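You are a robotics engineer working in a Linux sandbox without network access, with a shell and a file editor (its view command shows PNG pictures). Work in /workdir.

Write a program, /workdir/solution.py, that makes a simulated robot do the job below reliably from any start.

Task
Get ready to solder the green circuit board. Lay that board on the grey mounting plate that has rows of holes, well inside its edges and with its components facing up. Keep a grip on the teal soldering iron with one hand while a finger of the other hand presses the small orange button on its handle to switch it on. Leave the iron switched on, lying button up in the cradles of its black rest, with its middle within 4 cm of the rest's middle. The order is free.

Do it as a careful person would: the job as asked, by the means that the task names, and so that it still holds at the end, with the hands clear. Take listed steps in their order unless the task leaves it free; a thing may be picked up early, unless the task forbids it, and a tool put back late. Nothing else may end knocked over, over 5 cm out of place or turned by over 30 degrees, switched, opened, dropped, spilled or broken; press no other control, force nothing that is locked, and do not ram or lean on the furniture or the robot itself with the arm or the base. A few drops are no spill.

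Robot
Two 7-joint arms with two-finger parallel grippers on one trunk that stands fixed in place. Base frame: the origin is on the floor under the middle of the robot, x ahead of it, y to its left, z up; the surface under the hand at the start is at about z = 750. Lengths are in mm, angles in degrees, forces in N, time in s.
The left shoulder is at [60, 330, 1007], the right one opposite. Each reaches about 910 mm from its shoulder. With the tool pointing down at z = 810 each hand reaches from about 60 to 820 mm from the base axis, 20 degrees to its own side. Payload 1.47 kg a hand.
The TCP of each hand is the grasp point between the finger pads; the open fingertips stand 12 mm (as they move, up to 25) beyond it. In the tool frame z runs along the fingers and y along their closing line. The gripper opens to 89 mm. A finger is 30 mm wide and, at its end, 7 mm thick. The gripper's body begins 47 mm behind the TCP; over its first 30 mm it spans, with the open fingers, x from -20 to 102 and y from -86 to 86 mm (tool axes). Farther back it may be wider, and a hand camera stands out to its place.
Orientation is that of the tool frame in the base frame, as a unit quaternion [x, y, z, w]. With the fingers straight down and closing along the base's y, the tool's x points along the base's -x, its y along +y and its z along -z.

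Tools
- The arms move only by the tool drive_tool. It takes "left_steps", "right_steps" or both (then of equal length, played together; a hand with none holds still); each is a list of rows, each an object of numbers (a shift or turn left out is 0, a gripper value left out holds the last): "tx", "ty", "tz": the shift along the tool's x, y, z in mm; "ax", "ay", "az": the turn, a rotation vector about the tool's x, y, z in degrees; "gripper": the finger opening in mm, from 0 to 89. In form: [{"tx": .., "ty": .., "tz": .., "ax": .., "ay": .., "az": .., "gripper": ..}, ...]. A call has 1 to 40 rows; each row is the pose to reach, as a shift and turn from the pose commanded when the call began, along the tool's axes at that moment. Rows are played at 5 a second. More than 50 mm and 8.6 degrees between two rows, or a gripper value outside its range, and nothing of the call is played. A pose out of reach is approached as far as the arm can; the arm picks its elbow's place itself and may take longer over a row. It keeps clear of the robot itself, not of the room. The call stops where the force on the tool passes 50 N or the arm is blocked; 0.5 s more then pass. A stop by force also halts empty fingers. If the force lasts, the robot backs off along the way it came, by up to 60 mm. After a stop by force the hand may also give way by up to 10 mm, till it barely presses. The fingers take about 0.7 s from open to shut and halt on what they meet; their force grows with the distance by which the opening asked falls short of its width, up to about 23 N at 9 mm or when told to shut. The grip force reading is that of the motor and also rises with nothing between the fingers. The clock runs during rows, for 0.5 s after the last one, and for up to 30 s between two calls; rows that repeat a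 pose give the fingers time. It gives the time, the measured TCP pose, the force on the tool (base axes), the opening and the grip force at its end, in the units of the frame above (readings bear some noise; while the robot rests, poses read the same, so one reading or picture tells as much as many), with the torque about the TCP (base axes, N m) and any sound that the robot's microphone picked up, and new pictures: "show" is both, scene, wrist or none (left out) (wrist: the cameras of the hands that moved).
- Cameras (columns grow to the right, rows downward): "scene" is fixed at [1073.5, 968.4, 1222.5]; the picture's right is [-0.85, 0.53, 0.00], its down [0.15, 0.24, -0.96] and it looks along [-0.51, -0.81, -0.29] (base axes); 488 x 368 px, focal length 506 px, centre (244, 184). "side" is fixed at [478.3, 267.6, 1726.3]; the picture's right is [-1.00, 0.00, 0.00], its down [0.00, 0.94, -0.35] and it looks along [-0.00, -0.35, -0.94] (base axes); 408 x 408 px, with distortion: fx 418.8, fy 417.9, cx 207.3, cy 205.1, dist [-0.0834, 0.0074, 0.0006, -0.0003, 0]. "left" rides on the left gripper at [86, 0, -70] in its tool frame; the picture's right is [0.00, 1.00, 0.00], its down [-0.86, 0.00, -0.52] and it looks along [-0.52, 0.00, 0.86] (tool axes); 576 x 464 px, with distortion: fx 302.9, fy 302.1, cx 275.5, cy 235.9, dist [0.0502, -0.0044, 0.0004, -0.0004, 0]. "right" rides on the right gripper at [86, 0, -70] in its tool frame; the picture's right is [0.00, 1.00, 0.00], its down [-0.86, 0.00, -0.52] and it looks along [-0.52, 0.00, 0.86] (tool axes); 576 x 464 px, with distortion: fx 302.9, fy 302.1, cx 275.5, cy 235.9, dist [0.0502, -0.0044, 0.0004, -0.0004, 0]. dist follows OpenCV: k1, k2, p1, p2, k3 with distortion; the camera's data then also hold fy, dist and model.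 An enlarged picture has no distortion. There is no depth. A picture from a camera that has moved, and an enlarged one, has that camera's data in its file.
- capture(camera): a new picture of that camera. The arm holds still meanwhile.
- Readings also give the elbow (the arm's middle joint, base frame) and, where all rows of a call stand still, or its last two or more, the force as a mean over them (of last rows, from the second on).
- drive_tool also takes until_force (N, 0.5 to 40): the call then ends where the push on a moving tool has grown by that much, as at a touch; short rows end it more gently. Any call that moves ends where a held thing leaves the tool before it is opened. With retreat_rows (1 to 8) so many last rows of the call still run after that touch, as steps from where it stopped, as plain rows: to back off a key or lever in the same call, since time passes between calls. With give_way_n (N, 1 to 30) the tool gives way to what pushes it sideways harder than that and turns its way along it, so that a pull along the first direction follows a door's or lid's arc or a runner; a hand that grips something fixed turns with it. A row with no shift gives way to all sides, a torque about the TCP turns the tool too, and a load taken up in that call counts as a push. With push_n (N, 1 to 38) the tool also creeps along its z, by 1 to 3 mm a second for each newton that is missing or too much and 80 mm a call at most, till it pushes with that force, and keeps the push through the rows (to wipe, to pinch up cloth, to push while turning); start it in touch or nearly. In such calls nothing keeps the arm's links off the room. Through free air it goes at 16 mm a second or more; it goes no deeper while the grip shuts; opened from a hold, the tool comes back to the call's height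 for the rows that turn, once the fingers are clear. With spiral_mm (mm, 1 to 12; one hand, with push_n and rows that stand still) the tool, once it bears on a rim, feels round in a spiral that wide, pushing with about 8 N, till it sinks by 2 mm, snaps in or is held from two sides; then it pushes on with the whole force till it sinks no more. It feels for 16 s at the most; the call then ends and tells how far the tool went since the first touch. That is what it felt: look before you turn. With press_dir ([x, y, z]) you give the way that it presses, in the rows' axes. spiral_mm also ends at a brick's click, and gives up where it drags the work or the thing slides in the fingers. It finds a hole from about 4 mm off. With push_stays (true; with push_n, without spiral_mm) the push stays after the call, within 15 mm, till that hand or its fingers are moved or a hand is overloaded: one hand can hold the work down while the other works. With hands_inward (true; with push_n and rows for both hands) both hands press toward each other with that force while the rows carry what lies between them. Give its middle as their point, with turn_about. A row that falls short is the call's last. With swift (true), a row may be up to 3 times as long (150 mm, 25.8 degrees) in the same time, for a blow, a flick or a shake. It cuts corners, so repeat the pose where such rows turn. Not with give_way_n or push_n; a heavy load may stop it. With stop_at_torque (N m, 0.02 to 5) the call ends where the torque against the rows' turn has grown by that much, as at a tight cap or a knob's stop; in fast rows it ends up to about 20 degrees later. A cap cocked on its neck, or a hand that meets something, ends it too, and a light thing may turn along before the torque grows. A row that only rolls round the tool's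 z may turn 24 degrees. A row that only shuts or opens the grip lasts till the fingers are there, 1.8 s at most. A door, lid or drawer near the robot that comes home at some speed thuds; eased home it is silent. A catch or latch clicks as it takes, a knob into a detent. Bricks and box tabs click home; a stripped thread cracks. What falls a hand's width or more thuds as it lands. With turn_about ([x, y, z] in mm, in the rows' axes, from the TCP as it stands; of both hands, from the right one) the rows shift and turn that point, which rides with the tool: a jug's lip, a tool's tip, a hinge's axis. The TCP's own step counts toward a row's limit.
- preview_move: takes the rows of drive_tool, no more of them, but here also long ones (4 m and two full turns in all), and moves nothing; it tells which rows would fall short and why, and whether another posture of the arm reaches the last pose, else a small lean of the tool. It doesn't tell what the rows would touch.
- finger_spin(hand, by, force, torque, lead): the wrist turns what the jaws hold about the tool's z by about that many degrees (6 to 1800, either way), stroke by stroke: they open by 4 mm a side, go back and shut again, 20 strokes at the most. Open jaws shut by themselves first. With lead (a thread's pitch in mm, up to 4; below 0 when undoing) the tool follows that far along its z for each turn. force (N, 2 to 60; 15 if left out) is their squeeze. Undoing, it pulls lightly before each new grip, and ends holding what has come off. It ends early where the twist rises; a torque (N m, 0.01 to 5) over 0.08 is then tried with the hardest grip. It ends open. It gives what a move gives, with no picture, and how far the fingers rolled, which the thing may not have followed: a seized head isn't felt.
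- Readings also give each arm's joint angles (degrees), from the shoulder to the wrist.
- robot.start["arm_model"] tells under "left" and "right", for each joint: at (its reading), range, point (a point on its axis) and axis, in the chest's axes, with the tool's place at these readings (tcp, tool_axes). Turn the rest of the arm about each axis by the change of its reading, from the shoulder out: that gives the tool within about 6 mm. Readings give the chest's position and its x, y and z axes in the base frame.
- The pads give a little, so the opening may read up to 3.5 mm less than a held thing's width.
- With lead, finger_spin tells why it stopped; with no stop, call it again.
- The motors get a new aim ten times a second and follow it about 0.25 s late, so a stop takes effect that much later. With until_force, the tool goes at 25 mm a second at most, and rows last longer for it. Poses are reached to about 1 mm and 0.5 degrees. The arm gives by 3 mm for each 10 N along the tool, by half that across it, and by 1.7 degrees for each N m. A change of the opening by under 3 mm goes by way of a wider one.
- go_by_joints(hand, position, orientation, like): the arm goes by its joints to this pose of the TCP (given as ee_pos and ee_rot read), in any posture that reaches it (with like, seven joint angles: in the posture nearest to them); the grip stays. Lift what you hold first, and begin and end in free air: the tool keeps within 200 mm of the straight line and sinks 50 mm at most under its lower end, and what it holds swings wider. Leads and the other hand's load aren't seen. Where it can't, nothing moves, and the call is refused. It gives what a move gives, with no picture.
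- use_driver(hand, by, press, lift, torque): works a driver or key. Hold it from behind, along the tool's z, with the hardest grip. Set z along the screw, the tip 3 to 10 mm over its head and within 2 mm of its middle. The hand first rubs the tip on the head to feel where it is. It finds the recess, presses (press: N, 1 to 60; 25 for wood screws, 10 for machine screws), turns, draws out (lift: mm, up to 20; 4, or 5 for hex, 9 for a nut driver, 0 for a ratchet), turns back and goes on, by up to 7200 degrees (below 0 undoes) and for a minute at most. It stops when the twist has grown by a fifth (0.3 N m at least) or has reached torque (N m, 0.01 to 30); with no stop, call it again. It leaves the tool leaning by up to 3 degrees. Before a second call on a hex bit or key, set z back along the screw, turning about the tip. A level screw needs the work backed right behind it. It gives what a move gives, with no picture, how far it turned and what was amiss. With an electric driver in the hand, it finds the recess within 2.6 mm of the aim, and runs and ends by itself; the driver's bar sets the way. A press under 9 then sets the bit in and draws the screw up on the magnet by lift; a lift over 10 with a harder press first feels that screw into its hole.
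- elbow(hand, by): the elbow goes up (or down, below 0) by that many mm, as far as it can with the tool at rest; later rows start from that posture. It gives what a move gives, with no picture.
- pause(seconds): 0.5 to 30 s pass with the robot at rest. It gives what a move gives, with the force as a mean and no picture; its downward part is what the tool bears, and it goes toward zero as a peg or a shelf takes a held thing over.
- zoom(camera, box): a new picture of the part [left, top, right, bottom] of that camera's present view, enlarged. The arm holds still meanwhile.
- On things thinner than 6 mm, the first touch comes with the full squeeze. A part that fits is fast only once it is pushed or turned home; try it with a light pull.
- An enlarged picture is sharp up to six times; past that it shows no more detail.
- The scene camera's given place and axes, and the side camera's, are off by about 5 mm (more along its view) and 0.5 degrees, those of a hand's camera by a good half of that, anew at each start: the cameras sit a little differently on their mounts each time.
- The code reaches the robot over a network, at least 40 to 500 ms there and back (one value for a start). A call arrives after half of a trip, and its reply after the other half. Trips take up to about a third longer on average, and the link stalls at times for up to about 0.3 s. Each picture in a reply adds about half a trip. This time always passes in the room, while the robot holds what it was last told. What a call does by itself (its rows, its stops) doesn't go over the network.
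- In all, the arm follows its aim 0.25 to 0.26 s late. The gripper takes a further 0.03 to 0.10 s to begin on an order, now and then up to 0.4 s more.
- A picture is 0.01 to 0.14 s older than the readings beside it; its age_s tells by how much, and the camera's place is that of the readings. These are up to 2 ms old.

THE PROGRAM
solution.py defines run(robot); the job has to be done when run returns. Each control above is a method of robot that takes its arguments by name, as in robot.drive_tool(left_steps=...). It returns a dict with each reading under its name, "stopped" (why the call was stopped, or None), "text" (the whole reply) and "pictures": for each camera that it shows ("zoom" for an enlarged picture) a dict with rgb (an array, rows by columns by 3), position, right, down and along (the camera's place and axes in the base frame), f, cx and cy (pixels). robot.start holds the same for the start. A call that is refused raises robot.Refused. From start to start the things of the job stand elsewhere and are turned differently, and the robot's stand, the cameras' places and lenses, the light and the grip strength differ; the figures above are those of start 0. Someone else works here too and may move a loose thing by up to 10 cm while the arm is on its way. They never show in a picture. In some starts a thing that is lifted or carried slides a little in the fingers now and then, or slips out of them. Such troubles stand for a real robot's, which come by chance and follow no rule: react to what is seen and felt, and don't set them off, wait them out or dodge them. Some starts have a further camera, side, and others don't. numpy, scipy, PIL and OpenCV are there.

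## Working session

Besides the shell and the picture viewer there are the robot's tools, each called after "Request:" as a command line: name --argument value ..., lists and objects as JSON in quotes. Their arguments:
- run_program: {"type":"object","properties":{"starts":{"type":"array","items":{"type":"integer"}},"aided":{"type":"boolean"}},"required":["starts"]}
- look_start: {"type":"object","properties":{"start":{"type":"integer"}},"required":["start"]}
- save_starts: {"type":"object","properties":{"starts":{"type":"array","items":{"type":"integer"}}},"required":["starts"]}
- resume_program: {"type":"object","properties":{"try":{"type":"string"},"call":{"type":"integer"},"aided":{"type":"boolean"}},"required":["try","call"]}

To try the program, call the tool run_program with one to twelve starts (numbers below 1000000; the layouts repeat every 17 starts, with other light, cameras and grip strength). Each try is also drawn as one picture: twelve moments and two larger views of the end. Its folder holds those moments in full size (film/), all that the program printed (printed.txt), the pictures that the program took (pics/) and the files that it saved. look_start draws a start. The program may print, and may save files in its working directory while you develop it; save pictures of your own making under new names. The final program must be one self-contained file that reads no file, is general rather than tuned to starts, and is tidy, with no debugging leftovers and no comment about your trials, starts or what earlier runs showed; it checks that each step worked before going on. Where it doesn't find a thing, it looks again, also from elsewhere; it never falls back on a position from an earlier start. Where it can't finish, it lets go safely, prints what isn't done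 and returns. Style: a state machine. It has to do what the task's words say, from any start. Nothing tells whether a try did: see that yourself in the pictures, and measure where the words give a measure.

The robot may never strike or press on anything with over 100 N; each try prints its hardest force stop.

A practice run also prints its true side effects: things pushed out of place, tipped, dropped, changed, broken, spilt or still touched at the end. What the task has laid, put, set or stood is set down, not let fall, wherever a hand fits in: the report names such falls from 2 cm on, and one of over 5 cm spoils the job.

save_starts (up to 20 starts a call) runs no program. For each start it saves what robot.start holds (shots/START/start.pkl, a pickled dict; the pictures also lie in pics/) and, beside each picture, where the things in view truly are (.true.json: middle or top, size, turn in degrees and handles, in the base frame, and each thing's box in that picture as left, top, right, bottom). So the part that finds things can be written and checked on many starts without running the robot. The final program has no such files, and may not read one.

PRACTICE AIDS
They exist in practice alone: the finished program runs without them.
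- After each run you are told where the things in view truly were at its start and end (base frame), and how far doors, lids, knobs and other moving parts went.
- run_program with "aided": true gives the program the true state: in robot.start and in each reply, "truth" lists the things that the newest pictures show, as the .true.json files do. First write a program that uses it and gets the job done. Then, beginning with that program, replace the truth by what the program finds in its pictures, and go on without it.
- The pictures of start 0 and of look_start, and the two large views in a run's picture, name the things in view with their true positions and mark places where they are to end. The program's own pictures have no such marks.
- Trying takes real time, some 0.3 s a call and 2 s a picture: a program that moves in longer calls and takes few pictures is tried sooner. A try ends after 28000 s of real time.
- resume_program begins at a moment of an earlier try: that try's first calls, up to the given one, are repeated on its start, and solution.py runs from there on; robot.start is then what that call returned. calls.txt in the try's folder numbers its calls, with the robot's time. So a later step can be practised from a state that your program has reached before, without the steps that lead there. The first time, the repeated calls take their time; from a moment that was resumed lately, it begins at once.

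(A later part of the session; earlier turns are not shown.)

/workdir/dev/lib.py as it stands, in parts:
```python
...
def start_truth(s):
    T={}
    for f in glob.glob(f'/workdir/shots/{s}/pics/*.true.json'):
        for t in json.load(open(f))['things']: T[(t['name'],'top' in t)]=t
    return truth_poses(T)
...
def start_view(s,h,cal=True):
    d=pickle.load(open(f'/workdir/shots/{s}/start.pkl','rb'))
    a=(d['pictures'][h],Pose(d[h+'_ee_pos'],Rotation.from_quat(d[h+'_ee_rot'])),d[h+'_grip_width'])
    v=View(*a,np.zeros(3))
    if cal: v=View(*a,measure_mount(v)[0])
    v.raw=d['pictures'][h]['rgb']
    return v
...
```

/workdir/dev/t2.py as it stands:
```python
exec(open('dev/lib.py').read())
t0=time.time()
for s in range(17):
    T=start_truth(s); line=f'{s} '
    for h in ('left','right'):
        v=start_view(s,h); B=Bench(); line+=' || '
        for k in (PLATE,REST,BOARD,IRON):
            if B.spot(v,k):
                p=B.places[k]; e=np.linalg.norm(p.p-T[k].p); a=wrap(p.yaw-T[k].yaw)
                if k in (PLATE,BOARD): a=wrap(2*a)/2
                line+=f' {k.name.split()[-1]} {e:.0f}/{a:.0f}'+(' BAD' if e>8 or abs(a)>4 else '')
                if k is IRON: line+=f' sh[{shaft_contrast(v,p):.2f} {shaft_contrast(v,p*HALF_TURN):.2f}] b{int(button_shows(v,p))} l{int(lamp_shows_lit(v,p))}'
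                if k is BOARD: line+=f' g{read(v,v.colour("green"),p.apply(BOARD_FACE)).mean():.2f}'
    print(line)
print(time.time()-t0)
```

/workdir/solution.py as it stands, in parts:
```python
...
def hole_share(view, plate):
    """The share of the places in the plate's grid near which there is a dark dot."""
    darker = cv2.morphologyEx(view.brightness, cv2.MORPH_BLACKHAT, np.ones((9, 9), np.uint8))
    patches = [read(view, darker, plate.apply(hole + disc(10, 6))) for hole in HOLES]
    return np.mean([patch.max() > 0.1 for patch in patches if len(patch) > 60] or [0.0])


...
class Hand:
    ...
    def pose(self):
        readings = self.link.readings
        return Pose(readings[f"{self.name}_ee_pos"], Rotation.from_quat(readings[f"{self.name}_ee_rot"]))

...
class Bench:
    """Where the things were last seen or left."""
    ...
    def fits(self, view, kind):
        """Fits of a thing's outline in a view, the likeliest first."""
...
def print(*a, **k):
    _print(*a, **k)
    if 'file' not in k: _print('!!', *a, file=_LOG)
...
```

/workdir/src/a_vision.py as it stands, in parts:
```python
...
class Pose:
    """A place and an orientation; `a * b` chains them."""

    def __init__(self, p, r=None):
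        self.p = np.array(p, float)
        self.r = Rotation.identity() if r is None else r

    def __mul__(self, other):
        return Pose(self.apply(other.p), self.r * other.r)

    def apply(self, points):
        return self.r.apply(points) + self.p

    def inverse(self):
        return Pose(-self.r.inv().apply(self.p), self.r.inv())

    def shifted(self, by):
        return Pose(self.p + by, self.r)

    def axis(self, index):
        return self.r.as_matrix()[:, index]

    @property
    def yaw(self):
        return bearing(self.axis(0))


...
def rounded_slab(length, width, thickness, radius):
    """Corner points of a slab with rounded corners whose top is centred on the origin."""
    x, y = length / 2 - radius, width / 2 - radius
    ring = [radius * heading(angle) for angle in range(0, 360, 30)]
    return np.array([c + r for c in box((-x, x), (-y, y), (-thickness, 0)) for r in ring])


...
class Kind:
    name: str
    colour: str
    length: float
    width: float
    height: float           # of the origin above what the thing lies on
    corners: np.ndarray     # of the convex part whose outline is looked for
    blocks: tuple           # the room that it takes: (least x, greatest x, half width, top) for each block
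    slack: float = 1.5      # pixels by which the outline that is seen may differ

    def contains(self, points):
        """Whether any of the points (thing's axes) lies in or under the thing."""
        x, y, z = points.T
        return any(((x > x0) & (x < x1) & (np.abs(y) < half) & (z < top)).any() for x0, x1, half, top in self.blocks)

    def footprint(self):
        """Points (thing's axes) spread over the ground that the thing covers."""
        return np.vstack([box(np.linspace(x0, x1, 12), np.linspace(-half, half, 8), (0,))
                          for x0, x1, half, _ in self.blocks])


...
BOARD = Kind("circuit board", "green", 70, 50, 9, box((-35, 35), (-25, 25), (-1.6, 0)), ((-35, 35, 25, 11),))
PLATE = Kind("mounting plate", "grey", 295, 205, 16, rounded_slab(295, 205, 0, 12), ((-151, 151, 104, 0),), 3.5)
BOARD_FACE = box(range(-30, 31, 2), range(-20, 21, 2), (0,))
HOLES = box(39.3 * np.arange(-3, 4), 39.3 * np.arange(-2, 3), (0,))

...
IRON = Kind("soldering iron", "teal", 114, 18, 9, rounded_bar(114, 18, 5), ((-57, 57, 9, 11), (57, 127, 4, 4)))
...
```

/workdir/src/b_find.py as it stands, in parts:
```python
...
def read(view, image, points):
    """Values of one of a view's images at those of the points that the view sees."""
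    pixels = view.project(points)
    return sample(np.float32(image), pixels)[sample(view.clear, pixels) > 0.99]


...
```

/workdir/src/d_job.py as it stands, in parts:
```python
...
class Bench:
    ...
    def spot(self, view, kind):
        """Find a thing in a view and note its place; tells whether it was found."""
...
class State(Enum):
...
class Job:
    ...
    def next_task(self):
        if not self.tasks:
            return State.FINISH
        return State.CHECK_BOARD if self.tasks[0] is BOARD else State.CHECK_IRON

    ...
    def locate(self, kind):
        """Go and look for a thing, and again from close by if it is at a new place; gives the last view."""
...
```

```bash
cd /workdir && cat src/d_job.py
```

```text
# ---------------------------------------------------------------------------- the job

CARRY = 43.0            # a carried thing's height above the bench: just over the rest's cradles
VISITS = 20             # how often a state may be entered for one task before that task is given up
SEARCH_POINTS = [(480, 150), (480, -130), (480, 420), (480, -380), (680, 100), (640, -180), (650, 400)]
TASKS = {BOARD: "the circuit board lies on the mounting plate with its components up",
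         IRON: "the soldering iron lies switched on in its rest"}

PRESS_ROLL = -48.0                          # the pressing hand leans away from the holding one
PRESS_EDGE = np.array([0.0, -6.0, 24.0])    # the lowest edge of its shut fingers (tool axes)
PRESSES = [(3, 0), (3, 0), (3.5, 2), (3.5, -2), (5, 0)]     # force, and shift along the handle
MOST_PRESSES = 15                           # after so many the iron goes into its rest even with a dark lamp


def board_grip(yaw, lean):
    """A grip on two opposite edges of the board, with the fingertips just off the ground."""
    width = BOARD.length if yaw % 180 else BOARD.width
    rotation = hanging(yaw, lean)
    contact = np.array([-lean / 4, 0, fingertip(width)])
    height = 1.5 - BOARD.height + (15 + contact[0]) * np.sin(np.radians(lean))
    return Grip(Pose(height * UP - rotation.apply(contact), rotation), width)


def iron_grip(x, yaw, lean=0.0, clearance=1.5):
    """A grip across the iron's handle, with the fingertips `clearance` off the ground."""
    rotation = hanging(yaw, lean)
    height = clearance - IRON.height + 15 * np.sin(np.radians(abs(lean)))
    return Grip(Pose((x, 0, height) - rotation.apply(fingertip(IRON.width) * UP), rotation), IRON.width)


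# Held ahead of its lamps with the wrist leaning to the tip, the iron has its button free and in sight.
WORKING_X = 21.5
WORKING_GRIP = iron_grip(WORKING_X, 0, -10)
SEAT = Pose((np.mean(CRADLES_X) + 6 - WORKING_X, 0, CRADLE_FLOOR + IRON.height))    # fingers between the cradles


class Bench:
    """Where the things were last seen or left."""

    def __init__(self):
        self.places = {}

    def support(self, kind, point):
        """The height of what a thing at this point would lie on."""
        if kind is IRON and REST in self.places:
            x, y, _ = self.places[REST].inverse().apply(point)
            if abs(x - np.mean(CRADLES_X)) < 45 and abs(y) < 12:
                return self.places[REST].p[2] + CRADLE_FLOOR
        if kind in (BOARD, IRON) and PLATE in self.places:
            x, y, _ = self.places[PLATE].inverse().apply(point)
            if abs(x) < PLATE.length / 2 and abs(y) < PLATE.width / 2:
                return self.places[PLATE].p[2]
        return BENCH_Z

    def overhang(self, kind, pose):
        """How far a thing at this pose is from lying on what is there."""
        return abs(pose.p[2] - kind.height - self.support(kind, pose.p))

    def guesses(self, view, kind):
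        """Poses at which a thing may lie: its last place, then wherever its colour shows."""
        if kind in self.places:
            last = self.places[kind]
            yield level((*last.p[:2], self.support(kind, last.p) + kind.height), last.yaw)
        rises = {BOARD: (0, PLATE.height), IRON: (0, REST.height + CRADLE_FLOOR, REST.height + CRADLE_TOP)}
        for pose in rough_places(view, kind):
            ray = view.position - pose.p
            options = [pose.shifted(ray * rise / ray[2]) for rise in rises.get(kind, (0,))]
            yield from sorted(options, key=lambda option: self.overhang(kind, option))

    def fits(self, view, kind):
        """Fits of a thing's outline in a view, the likeliest first."""
        for guess in self.guesses(view, kind):
            flat = fit_outline(view, kind, guess, FLAT)
            if self.overhang(kind, flat.pose) < 2:
                yield flat
            if kind in (BOARD, IRON) and flat.match > 0.15:
                yield fit_askew(view, kind, flat.pose)

    def spot(self, view, kind):
        """Find a thing in a view and note its place; tells whether it was found."""
        best = None
        for fit in self.fits(view, kind):
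            if fit.good and (best is None or fit.match > best.match):
                pose = identify(view, kind, fit.pose, self.places.get(kind))
                best = best if pose is None else replace(fit, pose=pose)
            if best and best.match > 0.88:
                break
        if best:
            self.places[kind] = best.pose
        return best is not None

    def others(self, kind):
        return [(other, pose) for other, pose in self.places.items() if other is not kind]

    def blocks(self, kind, grip):
        """Whether another thing stands where the fingers have to go for a grip."""
        sides = [side * (grip.width / 2 + out) for side in (-1, 1) for out in (2, 10, 19)]
        tips = (self.places[kind] * grip.pose).apply(box(range(-15, 16, 5), sides, (fingertip(grip.width),)))
        return any(other.contains(pose.inverse().apply(tips)) for other, pose in self.others(kind))

    def room(self, kind, pose):
        """How far a thing at this pose is from all the others."""
        taken = np.vstack([place.apply(other.footprint()) for other, place in self.others(kind)])
        return cdist(pose.apply(kind.footprint())[:, :2], taken[:, :2]).min()

    def free_spot(self, kind):
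        """A pose on bare bench in front of the plate, pointing right, where both hands can work."""
        x = self.places[PLATE].apply(PLATE.corners)[:, 0].min() - 160
        spots = [level((x, y, BENCH_Z + kind.height), -90) for y in (10, 50, -30, 90, -70, 130, -110, 170, 210)]
        return max(spots, key=lambda spot: min(self.room(kind, spot), 65))

    def board_is_placed(self):
        """Whether the board lies flat on the plate, well inside its edges."""
        corners = (self.places[PLATE].inverse() * self.places[BOARD]).apply(BOARD.corners)
        margins = (PLATE.length / 2, PLATE.width / 2) - np.abs(corners[:, :2])
        return margins.min() > 35 and np.abs(corners[:, 2] - BOARD.height).max() < 8

    def iron_is_placed(self):
        """Whether the iron's handle lies in both cradles, with the iron's middle near the rest's."""
        iron = self.places[REST].inverse() * self.places[IRON]
        x, y, z = np.abs(iron.inverse().apply(box(CRADLES_X, (0,), SEAT.p[2:]))).max(axis=0)
        return x < IRON.length / 2 and y < 5 and z < 7 and np.linalg.norm(iron.apply(IRON_MIDDLE)[:2]) < 30


class State(Enum):
    SURVEY = auto()
    CHECK_BOARD = auto()
    PICK_BOARD = auto()
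    LAY_BOARD = auto()
    CHECK_IRON = auto()
    SHIFT_IRON = auto()
    ROLL_IRON = auto()
    PICK_IRON = auto()
    SWITCH_ON = auto()
    LAY_IRON = auto()
    RECOVER = auto()
    GIVE_UP = auto()
    FINISH = auto()


class Job:
    """The state machine: each state is the method of its name and gives the next state."""

    def __init__(self, robot):
        link = Link(robot)
        self.hands = self.left, self.right = Hand(link, "left"), Hand(link, "right")
        self.start_pictures = robot.start["pictures"]
        self.bench = Bench()
        self.places = self.bench.places
        self.tasks = [BOARD, IRON, BOARD]   # the board is looked at once more at the end
        self.done = set()
        self.visits = Counter()
        self.failed_grips = []              # tool poses that got no hold
        self.presses = 0

    def run(self):
        state = State.SURVEY
        while state is not State.FINISH:
            self.visits[state] += 1
            if self.visits[state] > VISITS:
                state = State.GIVE_UP
            try:
                state = getattr(self, state.name.lower())()
            except Trouble as trouble:
                print(f"{state.name}: {trouble}")
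                state = State.RECOVER
        self.finish()

    def next_task(self):
        if not self.tasks:
            return State.FINISH
        return State.CHECK_BOARD if self.tasks[0] is BOARD else State.CHECK_IRON

    def task_done(self):
        self.done.add(self.tasks.pop(0))
        self.visits.clear()
        return self.next_task()

    # ---- looking

    def make_way(self, hand):
        """Get an empty hand ready to travel, with the other one out of its way."""
        (self.right if hand is self.left else self.left).park()
        hand.rise()

    def views(self, kind):
        """Fresh views of a thing: from around its last place, then from all over the bench."""
        wanted = [(np.array([x, y, BENCH_Z]), 320, swing) for swing in (0, 60) for x, y in SEARCH_POINTS]
        if kind in self.places:
            close = 320 if kind is PLATE else 200
            wanted[:0] = [(self.places[kind].p, close + more, swing) for more, swing in ((0, 0), (60, 50), (60, -50))]
        for point, distance, swing in wanted:
            hand = min(self.hands, key=lambda h: np.linalg.norm(point - h.shoulder))
            pose = hand.viewpoint(point, distance, swing)
            self.make_way(hand)
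            if hand.can_reach(pose):
                hand.move(pose, OPEN)
                yield hand.look()

    def locate(self, kind):
        """Go and look for a thing, and again from close by if it is at a new place; gives the last view."""
        for _ in range(2):
            last = self.places.get(kind)
            view = next((view for view in self.views(kind) if self.bench.spot(view, kind)), None)
            if view is None:
                raise Trouble(f"the {kind.name} isn't to be seen")
            if last is not None and gap(last, self.places[kind])[0] < 30:
                break
        return view

    def confirm(self, shows, kind, view):
        """Whether a mark of a thing shows in this view or in one of a few others."""
        pose = self.places[kind]
        return shows(view, pose) or any(shows(other, pose) for other in islice(self.views(kind), 3))

    def watch_iron(self):
        """Measure how the iron sits in the right hand; tells whether its lamp is lit."""
        hand = self.right
        view = hand.look()
        hand.check_load()
        fit = fit_outline(view, IRON, hand.load_pose, IN_HAND)
        if fit.match < 0.6 or not button_shows(view, fit.pose):
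            raise Trouble("the soldering iron isn't as it should be in the hand")
        hand.hold = Grip(fit.pose.inverse() * hand.pose, IRON.width)
        if not near(hand.hold.pose, WORKING_GRIP.pose, 8, 9):
            raise Trouble("the soldering iron has slid too far in the hand")
        return lamp_shows_lit(view, fit.pose)

    # ---- handling

    def choose_grip(self, kind, options):
        """The first pair of a hand and a grip that is free, in reach and hasn't failed; or None."""
        for hand, grip in options:
            tool = self.places[kind] * grip.pose
            awkward = abs(hand.winding(tool)) > 158 or hand.stretch(tool) > 700
            failed = any(near(tool, other, 6, 10) for other in self.failed_grips)
            if not (awkward or failed or self.bench.blocks(kind, grip)):
                self.make_way(hand)
                if hand.can_reach(tool.shifted(75 * UP), tool):
                    return hand, grip
        return None

    def require_grip(self, kind, options):
        choice = self.choose_grip(kind, options)
        if choice is None:
            self.failed_grips.clear()
            raise Trouble(f"there is no way left to get at the {kind.name}")
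        return choice

    def pick(self, kind, hand, grip):
        """Come down on a thing, watching that it stays where it is, then grip and lift it."""
        self.done.discard(kind)
        self.failed_grips.append(self.places[kind] * grip.pose)
        for height, opening, tolerance in ((75, OPEN, 25), (28, min(grip.width + 22, OPEN), 8)):
            expected = self.places[kind]
            hand.move((expected * grip.pose).shifted(height * UP), opening)
            if not self.bench.spot(hand.look(), kind):
                raise Trouble(f"the {kind.name} isn't to be seen under the hand")
            shift = self.places[kind].p - expected.p
            if np.linalg.norm(shift[:2]) > tolerance or abs(wrap(self.places[kind].yaw - expected.yaw)) > 10:
                raise Trouble(f"the {kind.name} isn't where it was")
        goal = self.places[kind] * grip.pose
        if hand.feel(goal, 3, 3) and hand.pose.p[2] > goal.p[2] + 2:
            raise Trouble(f"the fingers met something above the {kind.name}")
        hand.grasp(kind, self.places[kind], grip.width)
        self.failed_grips.clear()
        self.carry(hand, level(self.places[kind].p, self.places[kind].yaw))

    def carry(self, hand, pose):
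        """Bring the held thing over a pose, at carrying height."""
        kind = hand.load
        goal = Pose((*pose.p[:2], BENCH_Z + CARRY + kind.height), pose.r) * hand.hold.pose
        if not hand.can_reach(goal):
            raise Trouble(f"the {hand.name} hand can't take the {kind.name} to {np.round(pose.p)}")
        try:
            hand.move(goal)
        finally:
            self.places[kind] = hand.load_pose

    def lower(self, hand, pose):
        """Lower the held thing until it bears on something; tells how far above the given pose that is."""
        goal = pose * hand.hold.pose
        height = np.inf
        for _ in range(3):
            if not hand.feel(goal.shifted(-6 * UP), 2, 1.2):
                return -np.inf
            before, height = height, hand.pose.p[2] - goal.p[2]
            if height < 3 or before - height < 1.5:
                break
        return height

    def let_go(self, hand):
        self.places[hand.load] = hand.load_pose
        hand.release()
        hand.rise()

    def set_aside(self, hand):
        """Lay the held thing on bare bench, pointing right or as near to that as the wrist allows."""
        spot = self.bench.free_spot(hand.load)
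        poses = [spot * level((0, 0, 0), yaw) for yaw in (0, 45, 90, 135, 180)]
        pose = min(poses, key=lambda p: max(abs(hand.winding(p * hand.hold.pose)), 135))
        self.carry(hand, pose)
        self.lower(hand, pose)
        self.let_go(hand)

    def over_button(self, height, back):
        """The pressing hand's pose with its lowest edge above the held iron's button and toward the handle's end."""
        iron = self.right.load_pose
        rotation = hanging(iron.yaw + 90, 0, PRESS_ROLL)
        edge = iron.apply(BUTTON) + height * UP - back * heading(iron.yaw)
        return Pose(edge - rotation.apply(PRESS_EDGE), rotation)

    def needs_press(self, lit):
        return self.presses == 0 or (not lit and self.presses < MOST_PRESSES)

    def press_until_lit(self):
        """Press the held iron's button with the left hand's finger until the lamp is lit."""
        presser = self.left
        presser.move(self.over_button(50, 70), 0)
        try:
            presser.move(self.over_button(16, 22))
            self.watch_iron()
            for force, shift in PRESSES:
                presser.move(self.over_button(6, shift))
                presser.feel(self.over_button(-7, shift), force, 0.6, rebound=14)
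                self.presses += 1
                presser.move(self.over_button(16, 22))
                if self.watch_iron():
                    return
            raise Trouble("the soldering iron's lamp stays dark")
        finally:
            presser.move(self.over_button(60, 100))
            presser.park()

    def aim_at_rest(self, side):
        """Bring the held iron over its seat, watching the rest; gives that seat, or None if the iron is amiss."""
        hand = self.right
        for _ in range(4):
            aimed = self.places[REST] * SEAT.shifted((0, side, 0))
            self.carry(hand, aimed)
            view, iron = hand.look(), hand.load_pose
            if not button_shows(view, iron) or self.needs_press(lamp_shows_lit(view, iron)):
                return None
            view.hide(iron.apply(IRON.corners))
            view.hide(iron.apply(SHAFT))
            if not self.bench.spot(view, REST):
                raise Trouble("the iron rest isn't to be seen under the hand")
            seat = self.places[REST] * SEAT.shifted((0, side, 0))
            if near(aimed, seat, 3, 2):
                return seat
        raise Trouble("the iron rest doesn't stay in one place")

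    # ---- the states

    def survey(self):
        for hand in self.hands:
            view = hand.view(self.start_pictures[hand.name])
            for kind in (PLATE, REST, BOARD, IRON):
                if kind not in self.places:
                    self.bench.spot(view, kind)
        for kind in (PLATE, BOARD):
            if kind not in self.places:
                self.locate(kind)
        return State.PICK_BOARD

    def check_board(self):
        view = self.locate(PLATE)
        if not self.bench.spot(view, BOARD):
            view = self.locate(BOARD)
        if not self.confirm(components_show, BOARD, view):
            return State.GIVE_UP
        return self.task_done() if self.bench.board_is_placed() else State.PICK_BOARD

    def pick_board(self):
        board, plate = self.places[BOARD], self.places[PLATE]
        options = []
        for hand in sorted(self.hands, key=lambda h: np.linalg.norm(board.p + plate.p - 2 * h.shoulder)):
            beyond_reach = np.linalg.norm((plate.p - hand.shoulder)[:2]) - 680
            lean = np.degrees(np.arcsin(np.clip(beyond_reach / -WRIST[2], 0, 0.5)))
            grips = [board_grip(yaw, lean) for yaw in (0, 90, 180, 270)]
            grips.sort(key=lambda grip: (grip.width, abs(hand.winding(board * grip.pose))))
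            options += [(hand, grip) for grip in grips]
        self.pick(BOARD, *self.require_grip(BOARD, options))
        return State.LAY_BOARD

    def lay_board(self):
        hand = self.left if self.left.load else self.right
        plate = self.places[PLATE]
        yaw = bearing(plate.p - hand.shoulder) - yaw_and_tilt(hand.hold.pose.r)[0]
        pose = level(plate.p + BOARD.height * UP, yaw)
        self.carry(hand, pose)
        if not -5 < self.lower(hand, pose) < 15:
            raise Trouble("the circuit board didn't meet the plate at the plate's height")
        self.let_go(hand)
        return State.CHECK_BOARD

    def check_iron(self):
        if PLATE not in self.places:
            self.locate(PLATE)
        self.locate(REST)
        view = self.locate(IRON)
        if not self.confirm(button_shows, IRON, view):
            return State.ROLL_IRON if self.bench.room(IRON, self.places[IRON]) > 40 else State.SHIFT_IRON
        if not self.bench.iron_is_placed():
            return State.PICK_IRON
        lit = self.confirm(lamp_shows_lit, IRON, view)
        if self.needs_press(lit):
            return State.PICK_IRON
        return self.task_done() if lit else State.GIVE_UP

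    def shift_iron(self):
        """Move the iron to bare bench with whichever grip can take it."""
        iron = self.places[IRON]
        options = []
        for clearance, x in product((1.5, 6), (WORKING_X, 8, -4, 36)):
            pairs = product(self.hands, [iron_grip(x, yaw, 0, clearance) for yaw in (0, 180)])
            options += sorted(pairs, key=lambda o: o[0].stretch(iron * o[1].pose) + abs(o[0].winding(iron * o[1].pose)))
        hand, grip = self.require_grip(IRON, options)
        self.pick(IRON, hand, grip)
        self.set_aside(hand)
        return State.CHECK_IRON

    def roll_iron(self):
        """Tip the iron onto its next side with the edge of the shut fingers on its top face."""
        iron = self.places[IRON]
        across = heading(iron.yaw + 90)
        grips = [Grip(Pose((WORKING_X, 17, IRON.height + fingertip(0)), hanging(yaw)), 0) for yaw in (90, -90)]
        choice = self.choose_grip(IRON, product((self.right, self.left), grips))
        if choice is None:
            return State.SHIFT_IRON
        hand, touch = choice[0], iron * choice[1].pose
        hand.move(touch.shifted(50 * UP), 0)
        hand.move(touch.shifted(10 * UP))
        if not hand.feel(touch.shifted(-4 * UP), 2, 1.2):
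            raise Trouble("the fingers didn't meet the soldering iron")
        angles = np.radians(np.arange(4, 81, 4))
        arc = [(4 * a + 12 * np.sin(a)) * across + 13 * (np.cos(a) - 1) * UP for a in angles]
        hand.drive([hand.aim.shifted(step) for step in arc + [arc[-1] + 6 * across]])
        hand.rise()
        return State.CHECK_IRON

    def pick_iron(self):
        choice = self.choose_grip(IRON, [(self.right, WORKING_GRIP)])
        if choice is None:
            return State.SHIFT_IRON
        self.pick(IRON, *choice)
        return State.SWITCH_ON

    def switch_on(self):
        self.carry(self.right, self.bench.free_spot(IRON))
        if self.needs_press(self.watch_iron()):
            self.press_until_lit()
        return State.LAY_IRON

    def lay_iron(self):
        hand = self.right
        for side in (0, 0, 1.5, -1.5, 3, -3):
            seat = self.aim_at_rest(side)
            if seat is None:
                return State.SWITCH_ON
            above = seat.shifted(19 * UP) * hand.hold.pose
            hand.move(above)
            if -5 < self.lower(hand, seat) < 6:
                self.let_go(hand)
                return State.CHECK_IRON
            hand.move(above)
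        raise Trouble("the soldering iron doesn't go down into the cradles")

    def recover(self):
        """Empty and raise both hands, so that the present task can begin again."""
        for hand in self.hands:
            hand.check_load()
            if hand.load:
                self.set_aside(hand)
            hand.rise()
        return self.next_task()

    def give_up(self):
        """Drop the present task; whatever is still held is set down where it is."""
        for hand in self.hands:
            with suppress(Trouble):
                if hand.load:
                    hand.feel(hand.aim.shifted(-(CARRY + 20) * UP), 2, 2)
                    self.let_go(hand)
        self.done.discard(self.tasks[0])
        self.tasks = [task for task in self.tasks if task is not self.tasks[0]]
        self.visits.clear()
        return self.next_task()

    def finish(self):
        for hand in self.hands:
            with suppress(Trouble):
                hand.park()
        for task, wording in TASKS.items():
            print(f"{'Done' if task in self.done else 'Not done'}: {wording}")


def run(robot):
    Job(robot).run()
```

```bash
cd /workdir && python3 - <<'E'
import re
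def sub(f,a,b):
    s=open(f).read(); assert s.count(a)==1,(f,a,s.count(a)); open(f,'w').write(s.replace(a,b))
A,B,D='src/a_vision.py','src/b_find.py','src/d_job.py'
sub(A,'''    slack: float = 1.5      # pixels by which the outline that is seen may differ
''','''    slack: float = 1.5      # pixels by which the outline that is seen may differ
    match: float = 0.72     # the share of the outline that has to be seen within that slack
''')
sub(A,'''PLATE = Kind("mounting plate", "grey", 295, 205, 16, rounded_slab(295, 205, 0, 12), ((-151, 151, 104, 0),), 3.5)
''','''PLATE = Kind("mounting plate", "grey", 295, 205, 16, rounded_slab(295, 205, 0, 12), ((-151, 151, 104, 0),),
             slack=3.5, match=0.84)
''')
sub(B,'''    @property
    def good(self):
        return self.match > 0.72 and self.spread < 6.0
''','''    def good_for(self, kind):
        return self.match > kind.match and self.spread < 6.0
''')
sub(D,'if fit.good and (best','if fit.good_for(kind) and (best')
sub(D,'''                    self.bench.spot(view, kind)
        for kind in (PLATE, BOARD):
            if kind not in self.places:
                self.locate(kind)
        return State.PICK_BOARD
''','''                    self.bench.spot(view, kind)
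        return self.next_task()
''')
sub(D,'''TASKS = {BOARD: "the circuit board lies on the mounting plate with its components up",
         IRON: "the soldering iron lies switched on in its rest"}''','''TASKS = {BOARD: "lay the circuit board on the mounting plate with its components up",
         IRON: "switch the soldering iron on and leave it in its rest"}''')
E
grep -n "\.good" -r src dev/*.py; cat dev/lib.py | head -60; cat dev/wrap.py; python3 dev/build.py; python3 dev/t2.py
```

```text
src/d_job.py:85:            if fit.good_for(kind) and (best is None or fit.match > best.match):
import glob,json,pickle,time,sys,os
_src=''.join(open(f).read() for f in sorted(glob.glob('/workdir/src/*.py')))
exec(compile(_src,'sol','exec'))
np.set_printoptions(suppress=True,linewidth=200)
def start_truth(s):
    T={}
    for f in glob.glob(f'/workdir/shots/{s}/pics/*.true.json'):
        for t in json.load(open(f))['things']: T[(t['name'],'top' in t)]=t
    return truth_poses(T)
def truth_poses(T):
    if isinstance(T,list): T={(t['name'],'top' in t):t for t in T}
    o={}
    if ('circuit board',False) in T: t=T['circuit board',False]; o[BOARD]=level(np.add(t['centre'],(0,0,-1)),t['yaw'])
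    if ('mounting plate',True) in T: t=T['mounting plate',True]; o[PLATE]=level(t['top'],t['yaw'])
    if ('soldering iron',False) in T: t=T['soldering iron',False]; o[IRON]=level(t['centre'],t['yaw']+90)*Pose(-IRON_MIDDLE)
    if ('iron rest',False) in T: t=T['iron rest',False]; o[REST]=level(np.add(t['centre'],(0,0,-13)),t['yaw']+90)
    return o
def start_view(s,h,cal=True):
    d=pickle.load(open(f'/workdir/shots/{s}/start.pkl','rb'))
    a=(d['pictures'][h],Pose(d[h+'_ee_pos'],Rotation.from_quat(d[h+'_ee_rot'])),d[h+'_grip_width'])
    v=View(*a,np.zeros(3))
    if cal: v=View(*a,measure_mount(v)[0])
    v.raw=d['pictures'][h]['rgb']
    return v
def draw(im,v,kind,pose,col=(255,0,255),k=1):
    for p in outline(v,kind,pose)[1]: cv2.circle(im,tuple(np.rint((p+.5)*k-.5).astype(int)),0 if k==1 else 1,col,-1)
def run_views(run):
    out={}
    files=[f for f in sorted(glob.glob(f'/workdir/runs/{run}/pics/*.png')) if not os.path.basename(f).startswith('000')]
    L=pickle.load(open(f'/workdir/runs/{run}/views.pkl','rb'))
    assert len(files)>=len(L),(len(files),len(L))
    for d,f in zip(L,files[-len(L):]):
        assert d['hand'] in f or 'zoom' in f
        d['file']=f; out[d['n']]=d
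    return out
def mkview(d,w=None):
    h=d['hand']; r=d['readings']; o='left' if h=='right' else 'right'
    pic=dict(d['pic'],rgb=cv2.imread(d['file'])[:,:,::-1].copy())
    if h+'_ee_pos' not in r:
        Rc=np.array([pic['right'],pic['down'],pic['along']]).T; Rt=np.array([[0,1,0],[-0.857,0,-0.515],[-0.515,0,0.857]]).T
        R=Rotation.from_matrix(Rc@Rt.T); tool=Pose(pic['position']-R.apply(CAMERA),R)
        v=View(pic,tool,w if w is not None else (18 if d.get('load_pose') else 89),d['mount']); v.raw=pic['rgb']
    else:
        P=lambda h:Pose(r[h+'_ee_pos'],Rotation.from_quat(r[h+'_ee_rot']))
        v=View(pic,P(h),r[h+'_grip_width'],d['mount']); v.raw=pic['rgb']
        for part in finger_parts(r[o+'_grip_width']): v.hide(P(o).apply(part))
        v.other=P(o)
    v.truth=truth_poses(d['truth'] or [])
    lp=d.get('load_pose'); v.load=None if not lp else v.tool*Pose(lp[1],Rotation.from_quat(lp[2]))
    return v
def crop(v,P,w,h,k,marks=(),outl=()):
    im=v.raw.copy(); e=(v.clear>0).astype(np.uint8); im=cv2.resize(im,None,fx=k,fy=k,interpolation=cv2.INTER_CUBIC)
    cs,_=cv2.findContours(cv2.resize(e,None,fx=k,fy=k,interpolation=cv2.INTER_NEAREST),cv2.RETR_LIST,cv2.CHAIN_APPROX_NONE); cv2.drawContours(im,cs,-1,(255,0,0),1)
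    for kind,pose in outl: draw(im,v,kind,pose,k=k)
    for p in marks: cv2.circle(im,tuple(np.rint((v.project(p)+.5)*k).astype(int)),2,(0,255,0),-1)
    c=(v.project(P)*k).astype(int)+1000; im=cv2.copyMakeBorder(im,1000,1000,1000,1000,0)
    return im[c[1]-h//2:c[1]+h//2,c[0]-w//2:c[0]+w//2]
def sheet(ims,cols,f='dev/v.png'):
    ims=list(ims)
    while len(ims)%cols: ims.append(ims[0]*0)


# ============ development wrapper
import pickle as _pk, json as _js
np.set_printoptions(suppress=True, precision=1, linewidth=200)
_N = [0]; _TR = {}; _SAVE = []; _LOG = open('log.txt', 'w'); _LINK = [None]
def _log(*a):
    print(*a, file=_LOG); _LOG.flush()
_print = print
def print(*a, **k):
    _print(*a, **k)
    if 'file' not in k: _print('!!', *a, file=_LOG)
def _truth(T):
    T = {(t['name'], 'top' in t): t for t in T}; o = {}
    if ('circuit board', False) in T: t = T['circuit board', False]; o[BOARD] = (level(np.add(t['centre'], (0, 0, -1)), t['yaw']), t.get('tilt'))
    if ('mounting plate', True) in T: t = T['mounting plate', True]; o[PLATE] = (level(t['top'], t['yaw']), 0)
    if ('soldering iron', False) in T: t = T['soldering iron', False]; o[IRON] = (level(t['centre'], t['yaw'] + 90) * Pose(-IRON_MIDDLE), t.get('tilt'))
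    if ('iron rest', False) in T: t = T['iron rest', False]; o[REST] = (level(np.add(t['centre'], (0, 0, -13)), t['yaw'] + 90), t.get('tilt'))
    return o
_call = Link.call
def _c(self, control, **a):
    _LINK[0] = self
    r = _call(self, control, **a); _N[0] += 1
    if control == 'drive_tool':
        h = 'left' if 'left_steps' in a else 'right'
        heard = [l for l in r['text'].split('\n') if 'heard' in l]
        _log(f"  #{_N[0]} t={r['time']:.0f} {h} n={len(a[h+'_steps'])} {r[h+'_ee_pos']} j7={r[h+'_joint angles'][6]} w={r[h+'_grip_width']} F={r[h+'_wrist_force']}", a.get('until_force', ''), (r['stopped'] or '')[:90], *heard)
    elif control == 'preview_move':
        if 'every row is in reach' not in r['text']: _log(f'  #{_N[0]} preview', r['text'][:300].replace('\n', ' | '))
    elif control == 'capture':
        _TR.clear(); _TR.update(_truth(r.get('truth', [])))
        h = a['camera']; p = dict(r['pictures'][h]); p.pop('rgb')
        _SAVE.append(dict(n=_N[0], hand=h, pic=p, truth=r.get('truth'), readings={k: v for k, v in self.readings.items() if k not in ('pictures', 'truth', 'text', 'arm_model')}))
        _log(f'  #{_N[0]} capture {h}')
    return r
Link.call = _c
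_hv = Hand.view
def _v(self, picture):
    v = _hv(self, picture)
    e = self.pose.r.inv().apply(v.position - picture['position'])
    if self.opening > 87: _log('     mount', self.mount_errors[-1][0], round(self.mount_errors[-1][1], 2), '->', e)
    if _SAVE: _SAVE[-1]['mount'] = e; _SAVE[-1]['load_pose'] = None if self.load is None else (self.load.name, self.hold.pose.inverse().p, self.hold.pose.inverse().r.as_quat())
    return v
Hand.view = _v
_fo = fit_outline
def fit_outline(views, kind, start, freedom, *a, **k):
    f = _fo(views, kind, start, freedom, *a, **k)
    e = ''
    if kind in _TR:
        t = _TR[kind][0]; e = f'err {t.r.inv().apply(f.pose.p - t.p)} {wrap(2 * (f.pose.yaw - t.yaw)) / 2:.1f} truetilt {_TR[kind][1]}'
    _log(f"     fit {kind.name.split()[-1]} {'flat' if freedom is FLAT else 'loose' if freedom is LOOSE else 'hand'} m={f.match:.2f} sp={f.spread:.1f} {f.pose.p} {f.pose.r.as_euler('ZYX', degrees=True)}", e)
    return f
fit_outline_ = fit_outline
def _wrapf(name):
    f = globals()[name]
    def g(*a, **k):
        r = f(*a, **k); _log('     ', name, r if not isinstance(r, float) and not isinstance(r, np.floating) else round(float(r), 2)); return r
    globals()[name] = g
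for _n in ('lamp_shows_lit', 'button_shows', 'components_show', 'shaft_contrast', 'cradle_contrast'): _wrapf(_n)
for _s in State:
    def _mk(name, f):
        def g(self):
            _log('==', name); return f(self)
        return g
    setattr(Job, _s.name.lower(), _mk(_s.name, getattr(Job, _s.name.lower())))
_run = run
def run(robot):
    _TR.update(_truth(robot.start.get('truth', [])))
    try: _run(robot)
    finally: _pk.dump(_SAVE, open('views.pkl', 'wb')); _LOG.flush()
0  ||  plate 4/0 rest 2/0 board 1/-0 g0.90 ||  plate 8/1 rest 3/0 iron 3/0 sh[0.40 0.01] b1 l0
1  ||  plate 3/-0 board 1/-0 g0.93 iron 2/-0 sh[0.35 0.02] b1 l0 ||  plate 5/0 rest 0/0 iron 3/1 sh[0.26 0.00] b0 l0
2  ||  plate 4/-0 rest 3/-0 board 1/0 g0.90 iron 2/-0 sh[0.41 0.01] b1 l0 ||  plate 5/0 rest 2/-0 iron 1/-0 sh[0.38 0.00] b1 l0
3  ||  plate 4/-0 board 1/0 g0.64 ||  plate 2/-0 rest 1/-0 board 2/0 g0.95 iron 1/-0 sh[0.24 0.01] b1 l0
4  ||  plate 5/-0 rest 4/0 board 2/-0 g0.88 iron 3/-0 sh[0.29 0.00] b1 l0 ||  plate 8/0 rest 3/-0 iron 3/-0 sh[0.32 0.02] b1 l0
5  ||  plate 6/0 board 3/-0 g0.91 iron 3/-0 sh[0.39 0.05] b1 l0 ||  plate 3/0 rest 1/-0 iron 1/-0 sh[0.25 0.07] b1 l0
6  ||  plate 2/-0 rest 1/-0 board 1/1 g0.93 iron 1/0 sh[0.33 0.01] b1 l0 ||  plate 4/-1 rest 2/-0 iron 2/1 sh[0.43 0.01] b1 l0
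7  ||  plate 1/0 board 1/0 g0.90 iron 1/0 sh[0.57 0.05] b1 l0 ||  plate 4/1 rest 0/0 iron 2/0 sh[0.23 0.04] b1 l0
8  ||  plate 4/0 board 0/1 g0.90 iron 2/-0 sh[0.30 0.00] b0 l0 ||  plate 3/1 rest 0/0 iron 2/-0 sh[0.46 0.00] b1 l0
9  ||  plate 5/-0 rest 4/-0 board 3/-0 g0.93 ||  rest 1/-0 board 1/-0 g0.78 iron 0/-0 sh[0.50 0.00] b0 l0
10  ||  plate 3/-0 board 1/0 g0.89 iron 2/0 sh[0.33 0.01] b1 l0 ||  plate 8/-0 rest 4/0 iron 3/0 sh[0.22 0.00] b1 l0
11  ||  plate 4/0 board 2/0 g0.87 iron 2/-0 sh[0.53 0.02] b1 l0 ||  plate 5/1 rest 2/-0 board 2/0 g0.93 iron 3/0 sh[0.00 0.02] b1 l0
12  ||  rest 2/-0 board 1/-0 g0.88 iron 2/-1 sh[0.00 0.03] b1 l0 ||  rest 1/-0 iron 1/0 sh[0.40 0.00] b0 l0
13  ||  plate 1/0 rest 1/-0 board 1/-0 g0.90 iron 0/0 sh[0.36 0.02] b1 l0 ||  plate 3/0 rest 1/-0 board 0/-0 g0.87 iron 1/0 sh[0.26 0.01] b1 l0
14  ||  plate 2/-0 board 1/0 g0.89 ||  plate 5/0 rest 2/-0 iron 1/0 sh[0.28 0.00] b1 l0
15  ||  plate 4/0 board 3/0 g0.86 ||  plate 6/-0 rest 4/-0 iron 2/0 sh[0.25 0.01] b1 l0
16  ||  plate 3/0 rest 2/-0 board 1/0 g0.87 ||  rest 2/0 iron 1/-0 sh[0.48 0.00] b0 l0
23.40808391571045
```

```bash
cd /workdir && cat > dev/t15.py <<'E'
exec(open('dev/lib.py').read())
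for s,h in ((12,'left'),(12,'right'),(9,'right'),(16,'right')):
    T=start_truth(s); v=start_view(s,h); B=Bench()
    print(s,h,T[PLATE].p,T[PLATE].yaw)
    for f in B.fits(v,PLATE): print('   ',round(f.match,2),round(f.spread,1),f.pose.p.round(),round(f.pose.yaw),hole_share(v,f.pose))
E
python3 dev/t15.py; awk 'length>120' solution.py; python3 -m pyflakes solution.py 2>/dev/null; tail -5 solution.py
```

```text
12 left [776. 153. 766.] -89.99999999999999
    0.66 1.5 [816. 196. 766.] 0 0.9428571428571428
    0.33 6.5 [276. 404. 766.] 90 0.047619047619047616
12 right [776. 153. 766.] -89.99999999999999
    0.7 3.6 [774. 114. 766.] 89 1.0
9 right [726. 103. 766.] -89.99999999999999
    0.64 2.7 [724.   7. 766.] 89 0.125
16 right [776. 103. 766.] -89.99999999999999
    0.56 2.1 [777.   8. 766.] 88 0.05555555555555555
            print(f"{'Done' if task in self.done else 'Not done'}: {wording}")


def run(robot):
    Job(robot).run()
```

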